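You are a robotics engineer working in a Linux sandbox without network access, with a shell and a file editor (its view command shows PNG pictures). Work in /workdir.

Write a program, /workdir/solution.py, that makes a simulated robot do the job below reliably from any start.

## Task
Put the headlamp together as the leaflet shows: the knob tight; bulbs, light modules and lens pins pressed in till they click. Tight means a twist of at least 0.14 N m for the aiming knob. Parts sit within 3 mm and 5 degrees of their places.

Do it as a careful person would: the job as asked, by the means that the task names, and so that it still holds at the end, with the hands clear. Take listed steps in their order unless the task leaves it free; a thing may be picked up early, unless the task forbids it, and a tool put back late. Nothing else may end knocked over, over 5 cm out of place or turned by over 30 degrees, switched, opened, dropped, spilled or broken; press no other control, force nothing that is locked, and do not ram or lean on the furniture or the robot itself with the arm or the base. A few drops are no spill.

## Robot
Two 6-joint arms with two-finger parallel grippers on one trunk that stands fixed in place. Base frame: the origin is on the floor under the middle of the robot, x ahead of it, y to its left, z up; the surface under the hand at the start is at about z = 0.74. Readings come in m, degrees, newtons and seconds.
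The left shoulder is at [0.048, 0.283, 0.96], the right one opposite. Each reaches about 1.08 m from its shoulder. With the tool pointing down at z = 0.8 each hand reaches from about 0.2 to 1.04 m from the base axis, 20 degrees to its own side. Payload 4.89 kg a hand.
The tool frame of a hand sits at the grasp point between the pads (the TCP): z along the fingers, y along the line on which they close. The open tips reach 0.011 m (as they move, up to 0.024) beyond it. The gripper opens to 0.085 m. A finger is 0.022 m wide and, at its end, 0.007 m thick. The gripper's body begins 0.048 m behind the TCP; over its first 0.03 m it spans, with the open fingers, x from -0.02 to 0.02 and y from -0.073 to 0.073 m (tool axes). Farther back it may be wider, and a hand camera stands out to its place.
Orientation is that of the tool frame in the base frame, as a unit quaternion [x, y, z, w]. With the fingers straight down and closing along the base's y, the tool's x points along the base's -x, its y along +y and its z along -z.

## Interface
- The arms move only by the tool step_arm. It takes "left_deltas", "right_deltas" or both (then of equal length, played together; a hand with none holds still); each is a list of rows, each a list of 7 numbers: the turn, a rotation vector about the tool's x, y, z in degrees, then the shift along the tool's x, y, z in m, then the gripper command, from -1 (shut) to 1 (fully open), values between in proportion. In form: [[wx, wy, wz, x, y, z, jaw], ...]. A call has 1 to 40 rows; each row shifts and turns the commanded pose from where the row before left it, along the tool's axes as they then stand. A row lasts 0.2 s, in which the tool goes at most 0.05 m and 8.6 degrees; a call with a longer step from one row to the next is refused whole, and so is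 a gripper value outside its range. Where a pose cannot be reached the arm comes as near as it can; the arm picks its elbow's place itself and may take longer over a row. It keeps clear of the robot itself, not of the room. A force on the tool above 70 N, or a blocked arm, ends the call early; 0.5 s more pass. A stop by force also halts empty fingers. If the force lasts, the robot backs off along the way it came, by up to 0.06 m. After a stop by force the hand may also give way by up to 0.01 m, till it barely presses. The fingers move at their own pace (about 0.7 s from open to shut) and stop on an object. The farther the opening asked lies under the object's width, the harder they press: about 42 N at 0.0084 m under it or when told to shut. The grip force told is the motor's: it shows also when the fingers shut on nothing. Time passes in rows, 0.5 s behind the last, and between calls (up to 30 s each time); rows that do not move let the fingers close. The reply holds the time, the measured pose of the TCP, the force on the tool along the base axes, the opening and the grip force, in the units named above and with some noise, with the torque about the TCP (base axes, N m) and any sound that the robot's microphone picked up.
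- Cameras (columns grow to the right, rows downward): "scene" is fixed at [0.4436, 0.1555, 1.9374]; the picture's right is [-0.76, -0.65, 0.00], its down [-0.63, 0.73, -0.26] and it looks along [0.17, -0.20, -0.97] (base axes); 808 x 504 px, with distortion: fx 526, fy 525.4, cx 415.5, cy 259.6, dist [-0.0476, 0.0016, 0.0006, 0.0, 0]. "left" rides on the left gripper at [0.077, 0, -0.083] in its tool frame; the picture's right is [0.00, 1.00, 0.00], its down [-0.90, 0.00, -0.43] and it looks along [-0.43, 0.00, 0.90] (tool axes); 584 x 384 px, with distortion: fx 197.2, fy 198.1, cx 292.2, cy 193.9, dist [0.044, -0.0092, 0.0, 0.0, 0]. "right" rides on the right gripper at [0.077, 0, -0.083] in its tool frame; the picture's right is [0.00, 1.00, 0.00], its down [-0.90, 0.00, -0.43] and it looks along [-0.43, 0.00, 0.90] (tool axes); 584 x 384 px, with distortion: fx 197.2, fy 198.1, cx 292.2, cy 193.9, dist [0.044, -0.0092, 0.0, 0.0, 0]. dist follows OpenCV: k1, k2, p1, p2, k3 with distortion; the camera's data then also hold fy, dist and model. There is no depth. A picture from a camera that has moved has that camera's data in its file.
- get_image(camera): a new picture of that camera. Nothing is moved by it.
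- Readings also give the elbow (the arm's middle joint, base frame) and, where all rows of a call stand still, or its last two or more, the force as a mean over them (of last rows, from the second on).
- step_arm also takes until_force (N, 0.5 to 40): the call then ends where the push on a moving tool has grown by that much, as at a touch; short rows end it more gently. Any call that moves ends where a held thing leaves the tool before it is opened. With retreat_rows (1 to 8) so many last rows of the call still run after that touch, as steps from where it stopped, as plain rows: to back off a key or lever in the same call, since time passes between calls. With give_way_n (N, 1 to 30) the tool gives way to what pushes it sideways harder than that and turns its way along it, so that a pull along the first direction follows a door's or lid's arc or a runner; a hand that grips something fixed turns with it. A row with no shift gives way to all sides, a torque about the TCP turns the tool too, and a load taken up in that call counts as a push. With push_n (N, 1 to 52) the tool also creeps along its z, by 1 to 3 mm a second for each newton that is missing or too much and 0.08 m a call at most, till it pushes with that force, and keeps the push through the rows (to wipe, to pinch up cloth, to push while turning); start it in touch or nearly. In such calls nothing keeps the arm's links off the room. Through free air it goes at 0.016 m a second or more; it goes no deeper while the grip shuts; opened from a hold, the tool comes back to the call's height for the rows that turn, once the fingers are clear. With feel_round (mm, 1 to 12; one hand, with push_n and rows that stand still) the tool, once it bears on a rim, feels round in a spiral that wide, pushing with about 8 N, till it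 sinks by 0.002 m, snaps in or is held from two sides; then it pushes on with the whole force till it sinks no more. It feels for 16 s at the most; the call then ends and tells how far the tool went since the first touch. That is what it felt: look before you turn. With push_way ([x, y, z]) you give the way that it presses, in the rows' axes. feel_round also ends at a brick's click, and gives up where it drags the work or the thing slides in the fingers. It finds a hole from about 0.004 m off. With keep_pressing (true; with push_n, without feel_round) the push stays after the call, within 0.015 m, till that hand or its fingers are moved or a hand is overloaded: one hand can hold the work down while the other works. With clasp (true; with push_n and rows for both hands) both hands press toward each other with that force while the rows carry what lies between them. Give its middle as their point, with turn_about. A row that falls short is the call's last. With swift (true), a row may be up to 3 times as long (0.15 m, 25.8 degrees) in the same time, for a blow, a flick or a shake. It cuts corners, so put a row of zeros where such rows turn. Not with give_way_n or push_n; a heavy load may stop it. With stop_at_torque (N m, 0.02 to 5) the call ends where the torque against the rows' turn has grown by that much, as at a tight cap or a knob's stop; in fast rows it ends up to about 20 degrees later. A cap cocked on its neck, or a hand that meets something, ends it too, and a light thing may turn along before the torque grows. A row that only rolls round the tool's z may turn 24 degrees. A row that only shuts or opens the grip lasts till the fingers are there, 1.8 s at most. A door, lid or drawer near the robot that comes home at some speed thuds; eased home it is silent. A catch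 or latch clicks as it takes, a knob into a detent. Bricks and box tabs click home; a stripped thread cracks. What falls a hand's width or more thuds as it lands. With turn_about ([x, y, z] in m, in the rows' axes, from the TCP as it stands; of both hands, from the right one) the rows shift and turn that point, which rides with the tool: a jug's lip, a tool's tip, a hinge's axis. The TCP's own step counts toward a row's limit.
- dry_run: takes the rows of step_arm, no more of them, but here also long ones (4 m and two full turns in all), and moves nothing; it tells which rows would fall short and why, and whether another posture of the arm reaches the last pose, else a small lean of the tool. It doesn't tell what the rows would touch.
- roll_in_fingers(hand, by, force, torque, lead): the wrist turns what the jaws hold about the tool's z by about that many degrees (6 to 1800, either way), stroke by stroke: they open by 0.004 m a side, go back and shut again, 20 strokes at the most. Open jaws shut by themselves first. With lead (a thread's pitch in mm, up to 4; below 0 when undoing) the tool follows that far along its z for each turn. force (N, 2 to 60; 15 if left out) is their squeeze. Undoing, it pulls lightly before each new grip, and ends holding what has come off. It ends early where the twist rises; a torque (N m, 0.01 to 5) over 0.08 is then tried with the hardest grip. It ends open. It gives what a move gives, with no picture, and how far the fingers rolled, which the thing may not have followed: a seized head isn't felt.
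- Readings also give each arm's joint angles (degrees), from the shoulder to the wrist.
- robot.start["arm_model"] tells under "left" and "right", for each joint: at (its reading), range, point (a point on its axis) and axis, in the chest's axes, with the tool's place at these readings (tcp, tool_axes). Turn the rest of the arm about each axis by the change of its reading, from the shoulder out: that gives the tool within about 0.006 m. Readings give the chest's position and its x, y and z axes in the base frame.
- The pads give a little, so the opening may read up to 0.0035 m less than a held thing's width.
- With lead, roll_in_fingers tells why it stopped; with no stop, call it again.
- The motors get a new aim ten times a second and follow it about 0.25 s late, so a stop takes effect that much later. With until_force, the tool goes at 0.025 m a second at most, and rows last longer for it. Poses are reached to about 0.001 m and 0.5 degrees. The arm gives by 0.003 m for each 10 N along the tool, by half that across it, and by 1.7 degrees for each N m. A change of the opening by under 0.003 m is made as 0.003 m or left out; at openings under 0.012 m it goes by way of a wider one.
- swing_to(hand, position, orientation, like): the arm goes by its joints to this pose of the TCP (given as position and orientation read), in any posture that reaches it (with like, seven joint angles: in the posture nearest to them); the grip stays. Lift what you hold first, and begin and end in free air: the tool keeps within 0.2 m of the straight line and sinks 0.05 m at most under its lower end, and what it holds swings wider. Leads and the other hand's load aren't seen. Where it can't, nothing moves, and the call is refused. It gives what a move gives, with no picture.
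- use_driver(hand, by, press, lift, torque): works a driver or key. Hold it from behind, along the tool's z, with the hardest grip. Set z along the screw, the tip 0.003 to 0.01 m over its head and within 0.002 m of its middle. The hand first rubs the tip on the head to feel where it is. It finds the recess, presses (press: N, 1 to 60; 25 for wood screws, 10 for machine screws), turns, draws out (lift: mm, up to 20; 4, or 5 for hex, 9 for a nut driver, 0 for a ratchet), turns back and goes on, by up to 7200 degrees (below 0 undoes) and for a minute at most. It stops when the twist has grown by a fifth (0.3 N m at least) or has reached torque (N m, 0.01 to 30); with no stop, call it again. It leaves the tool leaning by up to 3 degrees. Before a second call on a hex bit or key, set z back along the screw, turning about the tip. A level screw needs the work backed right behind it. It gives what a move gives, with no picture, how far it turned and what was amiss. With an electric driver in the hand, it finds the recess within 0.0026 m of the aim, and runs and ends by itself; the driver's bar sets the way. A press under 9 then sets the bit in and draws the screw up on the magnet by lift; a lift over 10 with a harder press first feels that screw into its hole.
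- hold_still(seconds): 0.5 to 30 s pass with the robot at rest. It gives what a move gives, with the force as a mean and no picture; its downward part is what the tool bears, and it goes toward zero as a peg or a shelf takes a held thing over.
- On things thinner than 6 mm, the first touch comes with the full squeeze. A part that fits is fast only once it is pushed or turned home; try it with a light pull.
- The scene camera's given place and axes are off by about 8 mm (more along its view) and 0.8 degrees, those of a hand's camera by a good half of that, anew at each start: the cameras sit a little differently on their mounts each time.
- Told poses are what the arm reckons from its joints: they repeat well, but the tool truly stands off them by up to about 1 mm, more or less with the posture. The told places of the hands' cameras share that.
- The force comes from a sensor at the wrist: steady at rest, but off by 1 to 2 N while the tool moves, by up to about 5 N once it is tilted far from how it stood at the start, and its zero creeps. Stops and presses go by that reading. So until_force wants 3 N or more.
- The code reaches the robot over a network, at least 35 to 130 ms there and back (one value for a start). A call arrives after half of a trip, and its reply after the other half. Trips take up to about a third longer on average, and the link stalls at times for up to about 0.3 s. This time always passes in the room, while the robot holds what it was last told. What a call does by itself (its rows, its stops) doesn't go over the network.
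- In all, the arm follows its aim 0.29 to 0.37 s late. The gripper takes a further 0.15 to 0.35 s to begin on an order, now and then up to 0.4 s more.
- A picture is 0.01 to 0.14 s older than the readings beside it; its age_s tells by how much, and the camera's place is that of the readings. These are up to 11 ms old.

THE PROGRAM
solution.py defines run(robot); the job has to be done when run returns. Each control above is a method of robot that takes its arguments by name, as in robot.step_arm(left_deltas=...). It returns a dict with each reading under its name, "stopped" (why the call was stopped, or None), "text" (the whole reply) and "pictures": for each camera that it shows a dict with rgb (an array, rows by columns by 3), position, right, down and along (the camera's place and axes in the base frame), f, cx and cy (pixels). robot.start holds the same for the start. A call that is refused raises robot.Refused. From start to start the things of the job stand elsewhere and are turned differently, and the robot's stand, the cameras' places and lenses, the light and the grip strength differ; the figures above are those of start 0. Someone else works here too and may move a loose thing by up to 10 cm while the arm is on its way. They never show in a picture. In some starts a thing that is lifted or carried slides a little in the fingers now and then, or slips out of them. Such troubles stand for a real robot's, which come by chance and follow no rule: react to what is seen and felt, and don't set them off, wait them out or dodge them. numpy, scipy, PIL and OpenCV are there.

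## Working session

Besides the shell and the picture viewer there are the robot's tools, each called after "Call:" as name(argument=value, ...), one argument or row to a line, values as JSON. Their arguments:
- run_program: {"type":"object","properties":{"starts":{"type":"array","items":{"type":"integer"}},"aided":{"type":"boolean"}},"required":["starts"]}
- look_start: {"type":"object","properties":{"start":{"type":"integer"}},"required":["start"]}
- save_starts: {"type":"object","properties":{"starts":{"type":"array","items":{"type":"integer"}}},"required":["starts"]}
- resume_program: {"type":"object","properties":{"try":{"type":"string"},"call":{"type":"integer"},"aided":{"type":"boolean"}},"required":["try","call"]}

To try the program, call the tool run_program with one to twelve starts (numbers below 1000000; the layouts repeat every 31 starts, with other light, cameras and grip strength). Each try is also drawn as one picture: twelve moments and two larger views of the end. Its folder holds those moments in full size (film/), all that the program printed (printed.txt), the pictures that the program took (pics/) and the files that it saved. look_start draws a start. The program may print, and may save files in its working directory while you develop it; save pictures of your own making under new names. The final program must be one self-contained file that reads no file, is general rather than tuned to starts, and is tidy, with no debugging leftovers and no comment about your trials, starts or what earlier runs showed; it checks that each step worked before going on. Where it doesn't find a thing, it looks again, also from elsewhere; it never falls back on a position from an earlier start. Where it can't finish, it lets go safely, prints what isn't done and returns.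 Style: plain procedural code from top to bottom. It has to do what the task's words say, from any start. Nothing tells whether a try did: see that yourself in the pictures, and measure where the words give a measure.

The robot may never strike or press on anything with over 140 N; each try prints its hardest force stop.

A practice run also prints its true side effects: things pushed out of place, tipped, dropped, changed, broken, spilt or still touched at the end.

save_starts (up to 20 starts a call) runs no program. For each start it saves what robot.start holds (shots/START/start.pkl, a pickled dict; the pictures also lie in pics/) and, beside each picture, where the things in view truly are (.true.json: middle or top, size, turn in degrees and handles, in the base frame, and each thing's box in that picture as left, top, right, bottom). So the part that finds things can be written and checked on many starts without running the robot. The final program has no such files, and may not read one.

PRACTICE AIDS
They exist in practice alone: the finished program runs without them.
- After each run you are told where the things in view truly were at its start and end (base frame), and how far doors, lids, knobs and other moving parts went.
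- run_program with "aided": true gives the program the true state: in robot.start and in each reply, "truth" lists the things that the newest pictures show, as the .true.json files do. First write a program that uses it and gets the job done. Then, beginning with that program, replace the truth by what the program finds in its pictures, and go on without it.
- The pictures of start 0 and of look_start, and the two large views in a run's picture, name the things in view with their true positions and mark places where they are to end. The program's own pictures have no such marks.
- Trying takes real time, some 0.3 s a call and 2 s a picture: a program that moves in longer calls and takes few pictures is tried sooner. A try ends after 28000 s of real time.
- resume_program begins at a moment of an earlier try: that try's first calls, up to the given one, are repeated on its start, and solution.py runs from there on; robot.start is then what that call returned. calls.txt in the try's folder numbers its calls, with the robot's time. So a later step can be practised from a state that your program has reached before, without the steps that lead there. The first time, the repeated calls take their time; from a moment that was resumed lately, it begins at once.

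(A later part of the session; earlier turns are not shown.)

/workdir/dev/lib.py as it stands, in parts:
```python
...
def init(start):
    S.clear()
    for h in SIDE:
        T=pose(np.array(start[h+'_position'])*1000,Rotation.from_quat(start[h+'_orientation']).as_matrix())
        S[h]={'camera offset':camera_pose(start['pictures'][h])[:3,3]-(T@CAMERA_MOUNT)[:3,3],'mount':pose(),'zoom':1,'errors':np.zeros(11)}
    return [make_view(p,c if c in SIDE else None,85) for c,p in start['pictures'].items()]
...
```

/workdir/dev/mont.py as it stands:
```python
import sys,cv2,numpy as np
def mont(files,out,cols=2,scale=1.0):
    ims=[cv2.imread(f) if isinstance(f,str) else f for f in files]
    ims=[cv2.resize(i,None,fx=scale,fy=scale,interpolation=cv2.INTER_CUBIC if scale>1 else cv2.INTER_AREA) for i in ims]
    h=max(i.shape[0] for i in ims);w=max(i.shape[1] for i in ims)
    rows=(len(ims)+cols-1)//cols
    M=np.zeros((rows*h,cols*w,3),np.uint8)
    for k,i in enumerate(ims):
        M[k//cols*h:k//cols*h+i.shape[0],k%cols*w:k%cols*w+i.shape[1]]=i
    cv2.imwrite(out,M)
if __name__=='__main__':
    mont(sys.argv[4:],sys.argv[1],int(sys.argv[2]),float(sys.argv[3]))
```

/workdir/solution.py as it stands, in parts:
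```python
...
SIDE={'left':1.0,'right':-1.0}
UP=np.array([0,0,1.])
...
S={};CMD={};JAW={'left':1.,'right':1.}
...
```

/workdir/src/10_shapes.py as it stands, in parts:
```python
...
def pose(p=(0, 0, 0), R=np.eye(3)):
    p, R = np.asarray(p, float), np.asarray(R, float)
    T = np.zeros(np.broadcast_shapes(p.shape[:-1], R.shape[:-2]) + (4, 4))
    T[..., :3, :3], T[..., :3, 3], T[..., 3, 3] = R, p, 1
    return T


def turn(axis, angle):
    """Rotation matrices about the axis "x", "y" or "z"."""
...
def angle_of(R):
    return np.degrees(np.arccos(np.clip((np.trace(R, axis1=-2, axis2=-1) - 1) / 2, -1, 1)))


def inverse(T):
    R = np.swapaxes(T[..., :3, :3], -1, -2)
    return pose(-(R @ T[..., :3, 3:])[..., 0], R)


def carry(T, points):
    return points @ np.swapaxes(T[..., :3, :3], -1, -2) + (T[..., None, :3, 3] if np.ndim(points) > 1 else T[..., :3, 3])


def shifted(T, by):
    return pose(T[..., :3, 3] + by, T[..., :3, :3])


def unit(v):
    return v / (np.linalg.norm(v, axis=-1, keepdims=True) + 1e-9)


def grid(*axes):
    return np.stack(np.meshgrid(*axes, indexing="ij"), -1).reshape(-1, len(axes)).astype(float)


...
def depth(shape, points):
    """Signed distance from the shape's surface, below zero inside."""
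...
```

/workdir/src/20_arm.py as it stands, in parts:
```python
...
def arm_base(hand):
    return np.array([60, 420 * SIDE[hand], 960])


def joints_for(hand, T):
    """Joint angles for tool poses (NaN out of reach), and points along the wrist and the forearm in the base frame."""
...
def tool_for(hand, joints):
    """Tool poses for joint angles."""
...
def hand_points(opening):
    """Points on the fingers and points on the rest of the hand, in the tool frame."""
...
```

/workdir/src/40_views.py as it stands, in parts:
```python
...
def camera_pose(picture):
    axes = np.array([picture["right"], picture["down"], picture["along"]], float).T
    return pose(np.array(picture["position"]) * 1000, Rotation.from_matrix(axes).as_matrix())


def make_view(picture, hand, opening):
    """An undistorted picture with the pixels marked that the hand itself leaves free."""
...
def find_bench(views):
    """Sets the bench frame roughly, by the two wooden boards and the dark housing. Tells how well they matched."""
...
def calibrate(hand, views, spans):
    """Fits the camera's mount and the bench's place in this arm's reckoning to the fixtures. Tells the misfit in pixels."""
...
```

```bash
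cd /workdir/src; cat > 25_room.py <<'E'
# ---------------------------------------------------------------- free room above the bench

MAP_CORNER = np.array([-400, -720])
MAP_SIZE = (900, 1440)
MARGINS = (0, 1, 2, 3, 5, 8, 14)


def disc(radius):
    return (np.hypot(*np.mgrid[-radius:radius + 1, -radius:radius + 1]) <= radius + 0.3).astype(np.uint8)


def skin(shape, step):
    """Points all over the shape's surface."""
    corners = np.array([[[x - max(a, b if form == "cone" else 0), y - (b if form == "box" else max(a, b)), z0],
                         [x + max(a, b if form == "cone" else 0), y + (b if form == "box" else max(a, b)), z1]]
                        for form, x, y, z0, z1, a, b, _ in shape])
    low, high = corners[:, 0].min(0), corners[:, 1].max(0)
    points = grid(*(np.linspace(a, b, int((b - a) / step) + 2) for a, b in zip(low, high))).astype(np.float32)
    d = depth(shape, points)
    return points[(d < 0.15) & (d > -step)]


def stamp(points):
    """The heights of a body seen from above, widened by each margin, and where they belong in the map."""
    cells = np.round(points[:, :2] - MAP_CORNER).astype(int)
    inside = ((cells > MARGINS[-1]) & (cells < np.array(MAP_SIZE) - MARGINS[-1] - 1)).all(1)
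    if not inside.any():
        return (slice(None), slice(0), slice(0)), np.zeros((len(MARGINS), 0, 0), np.float32)
    cells, low = cells[inside], cells[inside].min(0) - MARGINS[-1]
    patch = np.full(cells.max(0) - low + MARGINS[-1] + 1, -100, np.float32)
    np.maximum.at(patch, tuple((cells - low).T), points[inside, 2])
    window = (slice(None), *(slice(a, a + n) for a, n in zip(low, patch.shape)))
    return window, np.array([cv2.dilate(patch, disc(margin)) for margin in MARGINS])


def map_fixtures():
    """Heights of all that stays put: table, fixtures, leaflet, wall, and what may stand on the tables at the sides."""
    x, y = np.mgrid[:MAP_SIZE[0], :MAP_SIZE[1]] + MAP_CORNER[:, None, None]
    ground = np.where(x > TABLE[0] - 10, 0, -100).astype(np.float32)
    ground[abs(y) > TABLE[3] + 30] = 90
    ground = np.where((x > 170) & (y > -310) & (y < 180), np.minimum((x - 165) * 2, 290), ground)
    ground[x > TABLE[1] + 30] = 800
    for _, cx, cy, _, top, a, b, colour in (body for shape in FIXTURES for body in shape if body[0] == "box"):
        area = (abs(x - cx) <= a) & (abs(y - cy) <= b)
        if colour != "hole":
            ground[area] = np.maximum(ground[area], top)
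    ground[(abs(x) < 54) & (abs(y) < 116)] = 36.5
    ground[np.hypot(x - STUD[0], y - STUD[1]) < 3] = 62
    S["fixed heights"] = np.array([cv2.dilate(ground.astype(np.float32), disc(margin)) for margin in MARGINS])


def map_room(leave_out=()):
    """Heights of the fixtures and of the loose things."""
    heights = S["fixed heights"].copy()
    for thing in S["things"]:
        if thing["pose"] is not None and not thing["hand"] and not any(thing is other for other in leave_out):
            if thing.get("stamped") is not thing["pose"]:
                thing["stamped"], thing["stamp"] = thing["pose"], stamp(carry(thing["pose"], S["skins"][thing["kind"]]))
            window, patch = thing["stamp"]
            heights[window] = np.maximum(heights[window], patch)
    S["heights"] = heights
    S["wide heights"] = cv2.dilate(np.ascontiguousarray(heights[-1, ::10, ::10]), disc(4))


def height_at(points, margin=0):
    cells = np.clip(np.round(points[..., :2] - MAP_CORNER), 0, np.array(MAP_SIZE) - 1).astype(int)
    return S["heights"][MARGINS.index(margin)][cells[..., 0], cells[..., 1]]


def headroom(T, points, margin):
    """By how much the lowest of the points, carried by each pose, clears what lies within the margin."""
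    world = carry(T, points)
    return (world[..., 2] - height_at(world, margin)).min(-1)


def arm_room(hand, T):
    """By how much the wrist and the forearm clear the bench at each tool pose; far below zero where the arm cannot be."""
    joints, links = joints_for(hand, T)
    possible = ((joints > JOINT_LIMITS[0]) & (joints < JOINT_LIMITS[1])).all(-1)
    links = np.nan_to_num(links)
    possible &= ((links[..., 0] > 240) | (links[..., 2] > 880)).all(-1)
    for name in SIDE:
        axis = np.linalg.norm((links - arm_base(name))[..., :2], axis=-1)
        possible &= ((axis > 190) | (links[..., 2] > 1150))[..., :3].all(-1)
    world = carry(inverse(S[hand]["bench"]), links)
    cells = np.clip(np.round((world[..., :2] - MAP_CORNER) / 10), 0, np.array(S["wide heights"].shape) - 1).astype(int)
    return np.where(possible, (world[..., 2] - 60 - S["wide heights"][cells[..., 0], cells[..., 1]]).min(-1), -1e3)


def lift_needed(T, width, load, gap):
    """How far each tool pose must be raised for the hand and its load to pass everything with that gap."""
    fingers, body = hand_points(width)
    points = np.concatenate([fingers[::2], body, load])
    return np.maximum(gap - headroom(T, points, MARGINS[-1]), 0)


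E
cat > 30_motion.py <<'E'
# ---------------------------------------------------------------- moving

class Trouble(Exception):
    """A step did not go as planned."""


def act(control, **arguments):
    try:
        S["reply"] = getattr(S["robot"], control)(**arguments)
    except S["robot"].Refused as refusal:
        raise Trouble(f"the robot refused: {refusal}")
    return S["reply"]


def told_tool(hand):
    reply = S["reply"]
    return pose(np.array(reply[hand + "_position"]) * 1000, Rotation.from_quat(reply[hand + "_orientation"]).as_matrix())


def tool(hand):
    return inverse(S[hand]["bench"]) @ told_tool(hand)


def opening(hand):
    return S["reply"][hand + "_opening"] * 1000


def held(hand):
    return next((thing for thing in S["things"] if thing["hand"] == hand), None)


def load_points(hand):
    thing = held(hand)
    return carry(inverse(thing["grasp"]), S["hulls"][thing["kind"]]) if thing else np.zeros((0, 3))


def play(hand, poses, **options):
    """Runs one row for each pose. Tells why the move ended early, or None."""
    jaw = float(np.clip(S[hand]["jaw"] / FULLY_OPEN * 2 - 1, -1, 1))
    steps = inverse(np.concatenate([tool(hand)[None], poses[:-1]])) @ poses
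    rows = np.c_[Rotation.from_matrix(steps[:, :3, :3]).as_rotvec(degrees=True), steps[:, :3, 3] / 1000]
    rows = [row + [jaw] for row in np.where(abs(rows) < 1e-7, 0, rows).tolist()]
    for first in range(0, len(rows), 40):
        stopped = act("step_arm", **{hand + "_deltas": rows[first:first + 40]}, **options)["stopped"]
        if stopped:
            break
    thing = held(hand)
    if thing and (opening(hand) < thing["width"] - 3 or "left the tool" in (stopped or "")):
        thing["hand"], thing["pose"], thing["last"] = None, None, (tool(hand) @ inverse(thing["grasp"]))[:3, 3]
        raise Trouble(f"the {thing['kind']} slipped out of the fingers")
    return stopped


def along(path, speed, ease=True):
    """Poses along a path, a row apart, setting out and arriving gently."""
    turns = Rotation.from_matrix(path[:, :3, :3])
    steps = turns[:-1].inv() * turns[1:]
    effort = np.maximum(np.linalg.norm(np.diff(path[:, :3, 3], axis=0), axis=1) / speed, np.degrees(steps.magnitude()) / 8)
    effort = np.r_[0, np.cumsum(effort + 1e-6)]
    count = int(np.ceil(effort[-1])) + 2 * (ease and effort[-1] > 0.7)
    rates = np.minimum(np.minimum(np.arange(count) + 1, count - np.arange(count)) / 3, 1) if ease else np.ones(count)
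    at = np.interp(np.cumsum(rates) / rates.sum() * effort[-1], effort, np.arange(len(path)))
    i = np.minimum(at.astype(int), len(path) - 2)
    part = (at - i)[:, None]
    return pose(path[i, :3, 3] * (1 - part) + path[i + 1, :3, 3] * part,
                (turns[i] * Rotation.from_rotvec(steps[i].as_rotvec() * part)).as_matrix())


def move(hand, goal, speed=25, **options):
    """Goes straight to a pose, at so many mm a row."""
    return play(hand, along(np.array([tool(hand), goal]), speed, "until_force" not in options), **options)


def settle(hand, goal):
    for _ in range(2):
        error = inverse(tool(hand)) @ goal
        if np.linalg.norm(error[:3, 3]) > 0.45 or angle_of(error[:3, :3]) > 0.3:
            move(hand, goal)


def set_jaw(hand, width):
    S[hand]["jaw"] = width
    play(hand, tool(hand)[None])


def route(hand, start, goal, width, load, gap):
    """A path from over the start to over the goal that keeps as low as the gap allows, or None."""
    ends = joints_for(hand, np.array([start, goal]))[0]
    if np.isnan(ends).any():
        return None
    span = np.linalg.norm(goal[:3, 3] - start[:3, 3])
    s = np.linspace(0, 1, 2 + int(max(span / 8, abs(ends[1] - ends[0]).max() / 2.5)))[:, None]
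    swung = tool_for(hand, ends[0] + s * (ends[1] - ends[0]))
    straight = pose(start[:3, 3] + s * (goal[:3, 3] - start[:3, 3]), swung[:, :3, :3])
    for path in (straight, swung):
        for extra in (0, 40, 100):
            room = arm_room(hand, path)
            level = path[:, 2, 3] + np.maximum(lift_needed(path, width, load, gap + extra), np.where(room > -500, 10 - room, 0))
            level = (level - 4 * abs(np.arange(len(s)) - np.arange(len(s))[:, None])).max(1)
            raised = shifted(path, (level - path[:, 2, 3])[:, None] * UP)
            steps = abs(np.diff(joints_for(hand, raised)[0], axis=0))
            if (arm_room(hand, raised)[1:] > 0).all() and steps.max() < 20:
                return raised
    return None


def travel(hand, goal, width=None):
    """Goes up, across and down to a pose in free air, and opens empty fingers to that width on the way."""
    other = "left" if hand == "right" else "right"
    if not S[other]["parked"] and not S[hand]["parking"]:
        park(other)
    map_room()
    S[hand]["parked"] = False
    loaded = held(hand) is not None
    path = route(hand, tool(hand), goal, max(opening(hand), width or 0), load_points(hand), 14 if loaded else 25)
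    if path is None:
        raise Trouble("there is no way to the next pose")
    if path[0, 2, 3] > tool(hand)[2, 3] + 2:
        move(hand, path[0], 20)
    if width is not None:
        S[hand]["jaw"] = width
    stopped = play(hand, along(np.concatenate([tool(hand)[None], path[1:]]), 30 if loaded else 42))
    if not stopped and path[-1, 2, 3] > goal[2, 3] + 0.5:
        stopped = move(hand, goal, 15)
    if stopped or np.linalg.norm(tool(hand)[:3, 3] - goal[:3, 3]) > 8:
        raise Trouble(f"the {hand} arm did not get to its pose ({stopped})")


def park(hand):
    S[hand]["parking"] = True
    try:
        travel(hand, tool_for(hand, np.array([[-35.0, -10, 112, 102, 90, -20]]))[0])
    finally:
        S[hand]["parking"] = False
    S[hand]["parked"] = True


E
cat > 45_look.py <<'E'
def take_view(hand):
    picture = S["robot"].get_image(camera=hand)["pictures"][hand]
    view = make_view(picture, hand, opening(hand))
    S["views"].append(view)
    return view


def viewpoint(hand, target, distance, yaw, lean=0):
    """The tool pose that comes nearest to seeing the target from that distance, yaw and lean, and how far it is from it."""
    options = grid(np.arange(-180, 180, 15), (0, -20, 20, -35), (0, -25, 25), (0, 40, 90))
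    R = turn("z", yaw + options[:, 0]) @ TOOL_DOWN @ turn("y", lean + options[:, 1]) @ turn("x", options[:, 2])
    aim = carry(CAMERA_MOUNT, unit(np.array([0, -0.33, 1])) * (distance + options[:, 3:]))
    T = pose(target - (R @ aim[..., None])[..., 0], R)
    cost = abs(options) @ [1 / 60, 1 / 20, 1 / 15, 1 / 50]
    cost[(arm_room(hand, T) < 10) | (lift_needed(T, FULLY_OPEN, load_points(hand), 20) > 0)] = np.inf
    return T[cost.argmin()], cost.min()


def look(hand, target, distance, yaw, lean=0):
    """Takes a view of the target, or None where the arm finds no pose for it."""
    map_room()
    T, cost = viewpoint(hand, np.array(target, float), distance, yaw, lean)
    if cost == np.inf:
        return None
    travel(hand, T, None if held(hand) else FULLY_OPEN)
    return take_view(hand)


E
cat > ../dev/collect.py <<'E'
import pickle
def run(robot):
    S.update(robot=robot,reply=robot.start,things=[],views=[])
    act('hold_still',seconds=0.5)
    for h in SIDE:
        S[h]={'camera offset':np.zeros(3),'mount':pose(),'zoom':1,'errors':np.zeros(11),'jaw':85,'parked':False,'parking':False}
    V=[make_view(p,c if c in SIDE else None,85) for c,p in robot.start['pictures'].items()]
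    print('bench',find_bench(V),S['bench'][:3,3])
    for v in V:
        if v['hand']: calibrate(v['hand'],[v],(8,5,3,2))
    map_fixtures();map_room()
    log=[];get=robot.get_image
    def shot(h,tag,*a):
        try:
            map_room();T,cost=viewpoint(h,np.array(a[0],float),*a[1:])
            if cost==np.inf: print('none',h,a);return
            travel(h,T,85)
        except Trouble as e: print('TROUBLE',h,a,e,S['reply']['text'][-300:]);return
        p=get(camera=h)['pictures'][h];log.append(dict(pic=p,hand=h,tag=tag,args=a,cost=cost,told=told_tool(h),opening=opening(h)))
        print(h,tag,a,round(cost,1),S['reply']['time_s'],(tool(h)[:3,3]-T[:3,3]).round(1),(camera_pose(p)[:3,3]-(told_tool(h)@CAMERA_MOUNT)[:3,3]).round(2))
    plan={'left':[],'right':[]}
    for x,yaw,ys in((-170,0,(-400,-200,0,200,400)),(40,180,(400,200,0,-200,-400))):
        for y in ys:
            c={h:viewpoint(h,np.array([x,y,0.]),250,yaw)[1]-SIDE[h]*carry(S['bench'],np.array([x,y,0.]))[1]/300 for h in SIDE}
            plan[min(c,key=c.get)].append(((x,y,0),250,yaw,0))
    for h in SIDE:
        for a in plan[h]: shot(h,'survey',*a)
        if plan[h]:
            for a in(((0,0,40),170,90,0),((0,0,40),190,0,-20),((0,0,40),170,-90,0)): shot(h,'housing',*a)
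    park('right');park('left')
    log.append(dict(pic=get(camera='scene')['pictures']['scene'],hand=None,tag='scene'))
    pickle.dump(dict(log=log,start={k:v for k,v in robot.start.items()},bench=S['bench']),open('log.pkl','wb'))
E
cd ..; cat src/[0-9]*.py dev/collect.py > solution.py; cd dev; python3 - <<'E'
from lib import *
st=pickle.load(open('../shots/9/start.pkl','rb'));V=init(st);find_bench(V);S.update(things=[],views=[],reply=st)
t=time.time();map_fixtures();print(time.time()-t);t=time.time();map_room();print(time.time()-t)
for h in SIDE:
    t=time.time();T,c=viewpoint(h,np.array([0,0,40.]),170,90);print(h,c,time.time()-t,joints_for(h,T)[0])
    P=tool_for(h,np.array([[-35.0, -10, 112, 102, 90, -20]]))[0];print(carry(S['bench'],P[:3,3]))
    p=route(h,tool(h),T,85,np.zeros((0,3)),25);print(p is not None and along(p,42)[:,:3,3].round().tolist())
E
```

```text
0.2141413688659668
0.005022287368774414
left 3.166666666666667 0.007512569427490234 [ 52.71  75.12  26.91 133.64  90.76 131.97]
[ 472.41  545.19 1055.04]
[[-366.0, 336.0, 273.0], [-349.0, 320.0, 263.0], [-324.0, 295.0, 247.0], [-298.0, 271.0, 232.0], [-273.0, 246.0, 217.0], [-247.0, 222.0, 201.0], [-222.0, 197.0, 186.0], [-197.0, 173.0, 170.0], [-171.0, 148.0, 155.0], [-146.0, 123.0, 140.0], [-121.0, 99.0, 124.0], [-96.0, 74.0, 109.0], [-79.0, 58.0, 99.0], [-71.0, 50.0, 94.0]]
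right 0.0 0.006499052047729492 [-22.41  20.45 109.33 129.79  90.   -67.41]
[ 472.41 -545.19 1055.04]
[[-3.0, -511.0, 320.0], [-3.0, -485.0, 311.0], [-3.0, -446.0, 298.0], [-2.0, -408.0, 285.0], [-2.0, -369.0, 271.0], [-2.0, -330.0, 258.0], [-2.0, -292.0, 245.0], [-2.0, -253.0, 232.0], [-1.0, -215.0, 218.0], [-1.0, -176.0, 205.0], [-1.0, -137.0, 192.0], [-1.0, -99.0, 178.0], [-1.0, -60.0, 165.0], [-0.0, -22.0, 152.0], [-0.0, 17.0, 139.0], [-0.0, 43.0, 130.0], [0.0, 56.0, 125.0]]
```

```bash
cd /workdir; sed -i 's/\[\[-35.0, -10, 112, 102, 90, -20\]\]/[[-60.0, -10, 112, 102, 90, -30]]/' src/30_motion.py; cat src/[0-9]*.py dev/collect.py > solution.py
```

```text
(no output)
```

Call:
run_program(
  starts=[9,22,30],
)

```text
start 9: the program ran to its end; ended at 68 s after 33 calls; force stops 0; side effects: none; picture: runs/014_start9/film.png
truly, at the start (base frame, m): reflector bowl middle [0.837, -0.474, 0.758], turned -81.0 degrees; reflector bowl middle [0.81, -0.371, 0.77], turned -135.0 degrees; reflector bowl middle [0.677, -0.122, 0.758], turned 121.0 degrees; projector lens middle [0.558, -0.36, 0.76], turned -54.0 degrees; amber cover middle [0.861, -0.19, 0.748], turned 3.0 degrees; headlamp mask middle [0.457, -0.42, 0.763], turned -137.0 degrees; polished headlamp lens middle [0.371, -0.803, 0.765], turned -26.0 degrees; white bulb middle [0.799, -0.254, 0.766], turned -135.0 degrees; white bulb middle [0.673, -0.64, 0.748], turned 36.0 degrees; amber bulb middle [0.988, -0.366, 0.748], turned 35.0 degrees; running light module middle [0.123, -0.657, 0.747], turned -46.0 degrees; running light module middle [0.61, -0.724, 0.747], turned 74.0 degrees; running light module middle [0.31, -0.509, 0.747], turned 112.0 degrees; running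 light module middle [0.163, -0.734, 0.747], turned 45.0 degrees; lens pin middle [0.564, -0.757, 0.748], turned -44.0 degrees; lens pin middle [0.441, -0.574, 0.748], turned 78.0 degrees
truly, at the end (base frame, m): reflector bowl middle [0.837, -0.474, 0.758], turned -81.0 degrees; reflector bowl middle [0.81, -0.371, 0.77], turned -135.0 degrees; reflector bowl middle [0.677, -0.122, 0.758], turned 121.0 degrees; projector lens middle [0.558, -0.36, 0.76], turned -54.0 degrees; amber cover middle [0.861, -0.19, 0.748], turned 3.0 degrees; headlamp mask middle [0.457, -0.42, 0.763], turned -137.0 degrees; polished headlamp lens middle [0.371, -0.803, 0.765], turned -26.0 degrees; white bulb middle [0.799, -0.254, 0.766], turned -135.0 degrees; white bulb middle [0.673, -0.64, 0.748], turned 36.0 degrees; amber bulb middle [0.988, -0.366, 0.748], turned 35.0 degrees; running light module middle [0.123, -0.657, 0.747], turned -46.0 degrees; running light module middle [0.61, -0.724, 0.747], turned 74.0 degrees; running light module middle [0.31, -0.509, 0.747], turned 112.0 degrees; running light module middle [0.163, -0.734, 0.747], turned 45.0 degrees; lens pin middle [0.564, -0.757, 0.748], turned -44.0 degrees; lens pin middle [0.441, -0.574, 0.748], turned 78.0 degrees
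bench 0.54833525 [ 580. -545.  740.]
right survey ((-170, -400, 0), 250, 0, 0) 0.0 13.3 [ 0.3  0.2 -0.1] [ 0.52 -0.43 -0.06]
right survey ((-170, -200, 0), 250, 0, 0) 0.0 15.7 [ 0.7 -0.1  0.3] [0.22 0.05 0.16]
right survey ((-170, 0, 0), 250, 0, 0) 0.0 18.0 [ 0.9 -0.   0. ] [ 0.53 -0.48 -0.16]
right survey ((-170, 200, 0), 250, 0, 0) 0.0 20.4 [-0.3 -0.5  0.6] [ 0.37 -0.14 -0.06]
right survey ((-170, 400, 0), 250, 0, 0) 0.0 22.7 [-0.8  0.6 -0.3] [ 0.37 -0.24 -0.16]
right survey ((40, 400, 0), 250, 180, 0) 0.0 28.6 [ 0.2 -0.3 -0.5] [ 0.13 -0.24  0.29]
right survey ((40, 200, 0), 250, 180, 0) 0.0 31.0 [ 0.4  0.3 -0.1] [ 0.22 -0.11 -0.1 ]
right survey ((40, 0, 0), 250, 180, 0) 0.0 33.3 [-0.5 -0.2 -0.2] [ 0.31  0.   -0.24]
right survey ((40, -200, 0), 250, 180, 0) 0.2 44.4 [ 0.8 -0.1 -1. ] [ 0.27 -0.05  0.36]
right survey ((40, -400, 0), 250, 180, 0) 0.0 46.7 [ 0.1 -0.3  0.2] [ 0.49 -0.09  0.14]
right housing ((0, 0, 40), 170, 90, 0) 0.0 54.9 [ 2.3  0.1 -2.4] [ 0.67 -0.17 -0.17]
right housing ((0, 0, 40), 190, 0, -20) 0.0 58.6 [ 0.1 -0.7  0. ] [ 0.71  0.01 -0.07]
right housing ((0, 0, 40), 170, -90, 0) 0.0 62.4 [ 0.7  0.7 -0.2] [-0.1  -0.29  0.36]

start 22: the program ran to its end; ended at 84 s after 39 calls; force stops 0; side effects: none; picture: runs/014_start22/film.png
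truly, at the start (base frame, m): reflector bowl middle [0.973, 0.365, 0.758], turned -155.0 degrees; reflector bowl middle [0.961, 0.456, 0.758], turned -21.0 degrees; reflector bowl middle [0.796, 0.505, 0.758], turned 65.0 degrees; projector lens middle [0.702, 0.23, 0.766], turned -6.0 degrees; amber cover middle [0.601, 0.103, 0.758], turned 105.0 degrees; headlamp mask middle [0.682, 0.108, 0.757], turned -89.0 degrees; polished headlamp lens middle [0.85, -0.32, 0.769], turned -87.0 degrees; white bulb middle [0.609, 0.29, 0.748], turned 157.0 degrees; white bulb middle [0.844, 0.234, 0.748], turned 35.0 degrees; amber bulb middle [0.958, 0.242, 0.748], turned 110.0 degrees; running light module middle [0.727, -0.06, 0.747], turned 158.0 degrees; running light module middle [0.924, -0.125, 0.747], turned -38.0 degrees; running light module middle [0.612, -0.274, 0.747], turned 2.0 degrees; running light module middle [0.611, -0.201, 0.747], turned 4.0 degrees; lens pin middle [0.801, -0.135, 0.748], turned 56.0 degrees; lens pin middle [0.717, -0.356, 0.748], turned -19.0 degrees
truly, at the end (base frame, m): reflector bowl middle [0.973, 0.365, 0.758], turned -155.0 degrees; reflector bowl middle [0.961, 0.456, 0.758], turned -21.0 degrees; reflector bowl middle [0.796, 0.505, 0.758], turned 65.0 degrees; projector lens middle [0.702, 0.23, 0.766], turned -6.0 degrees; amber cover middle [0.601, 0.103, 0.758], turned 105.0 degrees; headlamp mask middle [0.682, 0.108, 0.757], turned -89.0 degrees; polished headlamp lens middle [0.85, -0.32, 0.769], turned -87.0 degrees; white bulb middle [0.609, 0.29, 0.748], turned 157.0 degrees; white bulb middle [0.844, 0.234, 0.748], turned 35.0 degrees; amber bulb middle [0.958, 0.242, 0.748], turned 110.0 degrees; running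 light module middle [0.727, -0.06, 0.747], turned 158.0 degrees; running light module middle [0.924, -0.125, 0.747], turned -38.0 degrees; running light module middle [0.612, -0.274, 0.747], turned 2.0 degrees; running light module middle [0.611, -0.201, 0.747], turned 4.0 degrees; lens pin middle [0.801, -0.135, 0.748], turned 56.0 degrees; lens pin middle [0.717, -0.356, 0.748], turned -19.0 degrees
bench 0.65703607 [850.  65. 740.]
left survey ((-170, 0, 0), 250, 0, 0) 0.0 9.9 [-0.4 -0.2  0.5] [-0.57  0.81 -0.15]
left survey ((-170, 200, 0), 250, 0, 0) 0.0 12.0 [ 1.3  0.9 -0.6] [-0.7   0.52  0.  ]
left survey ((-170, 400, 0), 250, 0, 0) 0.0 14.2 [ 0.6 -0.8 -0. ] [-0.5   0.36  0.3 ]
left survey ((40, 400, 0), 250, 180, 0) 0.0 19.9 [-0.9  0.1  0.5] [-1.03  0.42 -0.05]
left survey ((40, 200, 0), 250, 180, 0) 0.2 22.1 [ 0.7 -0.1 -0.6] [-0.95  0.55  0.34]
left survey ((40, 0, 0), 250, 180, 0) 0.0 32.6 [-0.5 -0.  -0.8] [-0.8   0.58  0.44]
left housing ((0, 0, 40), 170, 90, 0) 0.0 40.6 [-0.2 -1.1  1.7] [-0.91  0.88 -0.11]
left housing ((0, 0, 40), 190, 0, -20) 0.0 44.1 [-0.6  0.3 -0. ] [-0.22  0.64 -0.08]
left housing ((0, 0, 40), 170, -90, 0) 0.0 47.7 [ 0.3  0.3 -0.9] [-0.69  0.18  0.27]
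right survey ((-170, -400, 0), 250, 0, 0) 0.0 56.8 [-0.3  0.6  0.8] [ 0.26  0.05 -0.24]
right survey ((-170, -200, 0), 250, 0, 0) 0.0 58.9 [0.5 0.2 1.2] [ 0.42 -0.22 -0.16]
right survey ((40, -200, 0), 250, 180, 0) 0.0 64.7 [ 0.5 -0.5  0.3] [ 0.04 -0.1   0.46]
right survey ((40, -400, 0), 250, 180, 0) 0.2 66.8 [-1.2 -0.5  1. ] [0.04 0.02 0.02]
right housing ((0, 0, 40), 170, 90, 0) 1.0 70.0 [-0.4  0.4 -1.9] [0.5  0.01 0.35]
right housing ((0, 0, 40), 190, 0, -20) 0.0 73.5 [ 0.4 -0.3  1. ] [ 0.39 -0.05  0.05]
right housing ((0, 0, 40), 170, -90, 0) 0.0 77.0 [-0.5 -0.  -0.5] [ 0.4  -0.1   0.42]

start 30: the program ran to its end; ended at 89 s after 39 calls; force stops 0; side effects: none; picture: runs/014_start30/film.png
truly, at the start (base frame, m): reflector bowl middle [0.664, 0.528, 0.758], turned -13.0 degrees; reflector bowl middle [0.585, 0.56, 0.77], turned -90.0 degrees; reflector bowl middle [0.595, 0.43, 0.759], turned 74.0 degrees; projector lens middle [0.456, 0.569, 0.771], turned -177.0 degrees; amber cover middle [0.34, 0.419, 0.757], turned 170.0 degrees; headlamp mask middle [0.376, 0.277, 0.756], turned -90.0 degrees; polished headlamp lens middle [0.575, 0.017, 0.759], turned -1.0 degrees; white bulb middle [0.676, 0.653, 0.748], turned 105.0 degrees; white bulb middle [0.293, 0.558, 0.748], turned -179.0 degrees; amber bulb middle [0.682, 0.596, 0.748], turned 121.0 degrees; running light module middle [0.302, -0.058, 0.747], turned 32.0 degrees; running light module middle [0.312, -0.005, 0.747], turned 1.0 degrees; running light module middle [0.479, -0.222, 0.747], turned 72.0 degrees; running light module middle [0.467, -0.152, 0.747], turned -139.0 degrees; lens pin middle [0.352, -0.157, 0.748], turned 132.0 degrees; lens pin middle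 [0.541, -0.111, 0.748], turned 158.0 degrees
truly, at the end (base frame, m): reflector bowl middle [0.664, 0.528, 0.758], turned -13.0 degrees; reflector bowl middle [0.585, 0.56, 0.77], turned -90.0 degrees; reflector bowl middle [0.595, 0.43, 0.759], turned 74.0 degrees; projector lens middle [0.456, 0.569, 0.771], turned -177.0 degrees; amber cover middle [0.34, 0.419, 0.757], turned 170.0 degrees; headlamp mask middle [0.376, 0.277, 0.756], turned -90.0 degrees; polished headlamp lens middle [0.575, 0.017, 0.759], turned -1.0 degrees; white bulb middle [0.676, 0.653, 0.748], turned 105.0 degrees; white bulb middle [0.293, 0.558, 0.748], turned -179.0 degrees; amber bulb middle [0.682, 0.596, 0.748], turned 121.0 degrees; running light module middle [0.302, -0.058, 0.747], turned 32.0 degrees; running light module middle [0.312, -0.005, 0.747], turned 1.0 degrees; running light module middle [0.479, -0.222, 0.747], turned 72.0 degrees; running light module middle [0.467, -0.152, 0.747], turned -139.0 degrees; lens pin middle [0.352, -0.157, 0.748], turned 132.0 degrees; lens pin middle [0.541, -0.111, 0.748], turned 158.0 degrees
bench 0.59839875 [555. 265. 740.]
left survey ((-170, -200, 0), 250, 0, 0) 0.0 12.1 [-0.1  0.1  0.1] [-1.14  0.29 -0.21]
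left survey ((-170, 0, 0), 250, 0, 0) 0.0 14.4 [-0.1  0.8  0.2] [-0.67 -0.37  0.21]
left survey ((-170, 200, 0), 250, 0, 0) 0.0 16.7 [ 0.3 -0.4 -0.4] [-0.87 -0.07  0.31]
left survey ((-170, 400, 0), 250, 0, 0) 0.0 19.1 [-0.3  0.6  0.4] [-0.84 -0.   -0.21]
left survey ((40, 400, 0), 250, 180, 0) 0.0 25.1 [0.5 0.  0.4] [-1.2 -0.  -0.1]
left survey ((40, 200, 0), 250, 180, 0) 0.0 27.5 [-0.2 -0.6  0.1] [-1.4  -0.13 -0.3 ]
left survey ((40, 0, 0), 250, 180, 0) 0.2 29.8 [-0.6  0.5  0.2] [-1.25  0.11 -0.17]
left survey ((40, -200, 0), 250, 180, 0) 0.0 40.7 [ 0.2 -0.3 -0. ] [-1.23  0.25  0.31]
left housing ((0, 0, 40), 170, 90, 0) 0.0 48.8 [0.6 0.3 1.2] [-1.31 -0.1  -0.1 ]
left housing ((0, 0, 40), 190, 0, -20) 0.0 52.5 [-0.4 -0.2 -0.1] [-0.83  0.18 -0.18]
left housing ((0, 0, 40), 170, -90, 0) 0.0 56.2 [-0.6 -0.1 -0.6] [-1.07 -0.25  0.18]
right survey ((-170, -400, 0), 250, 0, 0) 0.0 64.9 [ 1.4  0.1 -0.7] [ 0.43 -0.02 -0.15]
right survey ((40, -400, 0), 250, 180, 0) 0.0 70.8 [-0.  -0.1 -0.6] [ 0.34 -0.12  0.3 ]
right housing ((0, 0, 40), 170, 90, 0) 0.0 74.7 [-0.1 -0.5 -1.1] [ 0.3   0.49 -0.15]
right housing ((0, 0, 40), 190, 0, -20) 0.0 78.4 [ 0.3 -0.6  0.1] [0.68 0.07 0.12]
right housing ((0, 0, 40), 170, -90, 0) 0.0 82.1 [-0.2  0.3 -0.2] [ 0.46  0.02 -0.11]
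```

```bash
cd /workdir; ls -la --time-style=full-iso runs | tail -4
```

```text
drwxr-xr-x  4 agent agent 4096 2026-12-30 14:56:40.710521608 +0000 013_start5
drwxr-xr-x  4 agent agent 4096 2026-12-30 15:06:26.710546325 +0000 014_start22
drwxr-xr-x  4 agent agent 4096 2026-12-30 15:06:29.866546458 +0000 014_start30
drwxr-xr-x  4 agent agent 4096 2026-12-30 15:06:15.634545858 +0000 014_start9
```

```bash
cd /workdir
sed -i 's/^        print(h,tag,a,round(cost,1).*$//' dev/collect.py; cat src/[0-9]*.py dev/collect.py > solution.py
```

```text
(no output)
```

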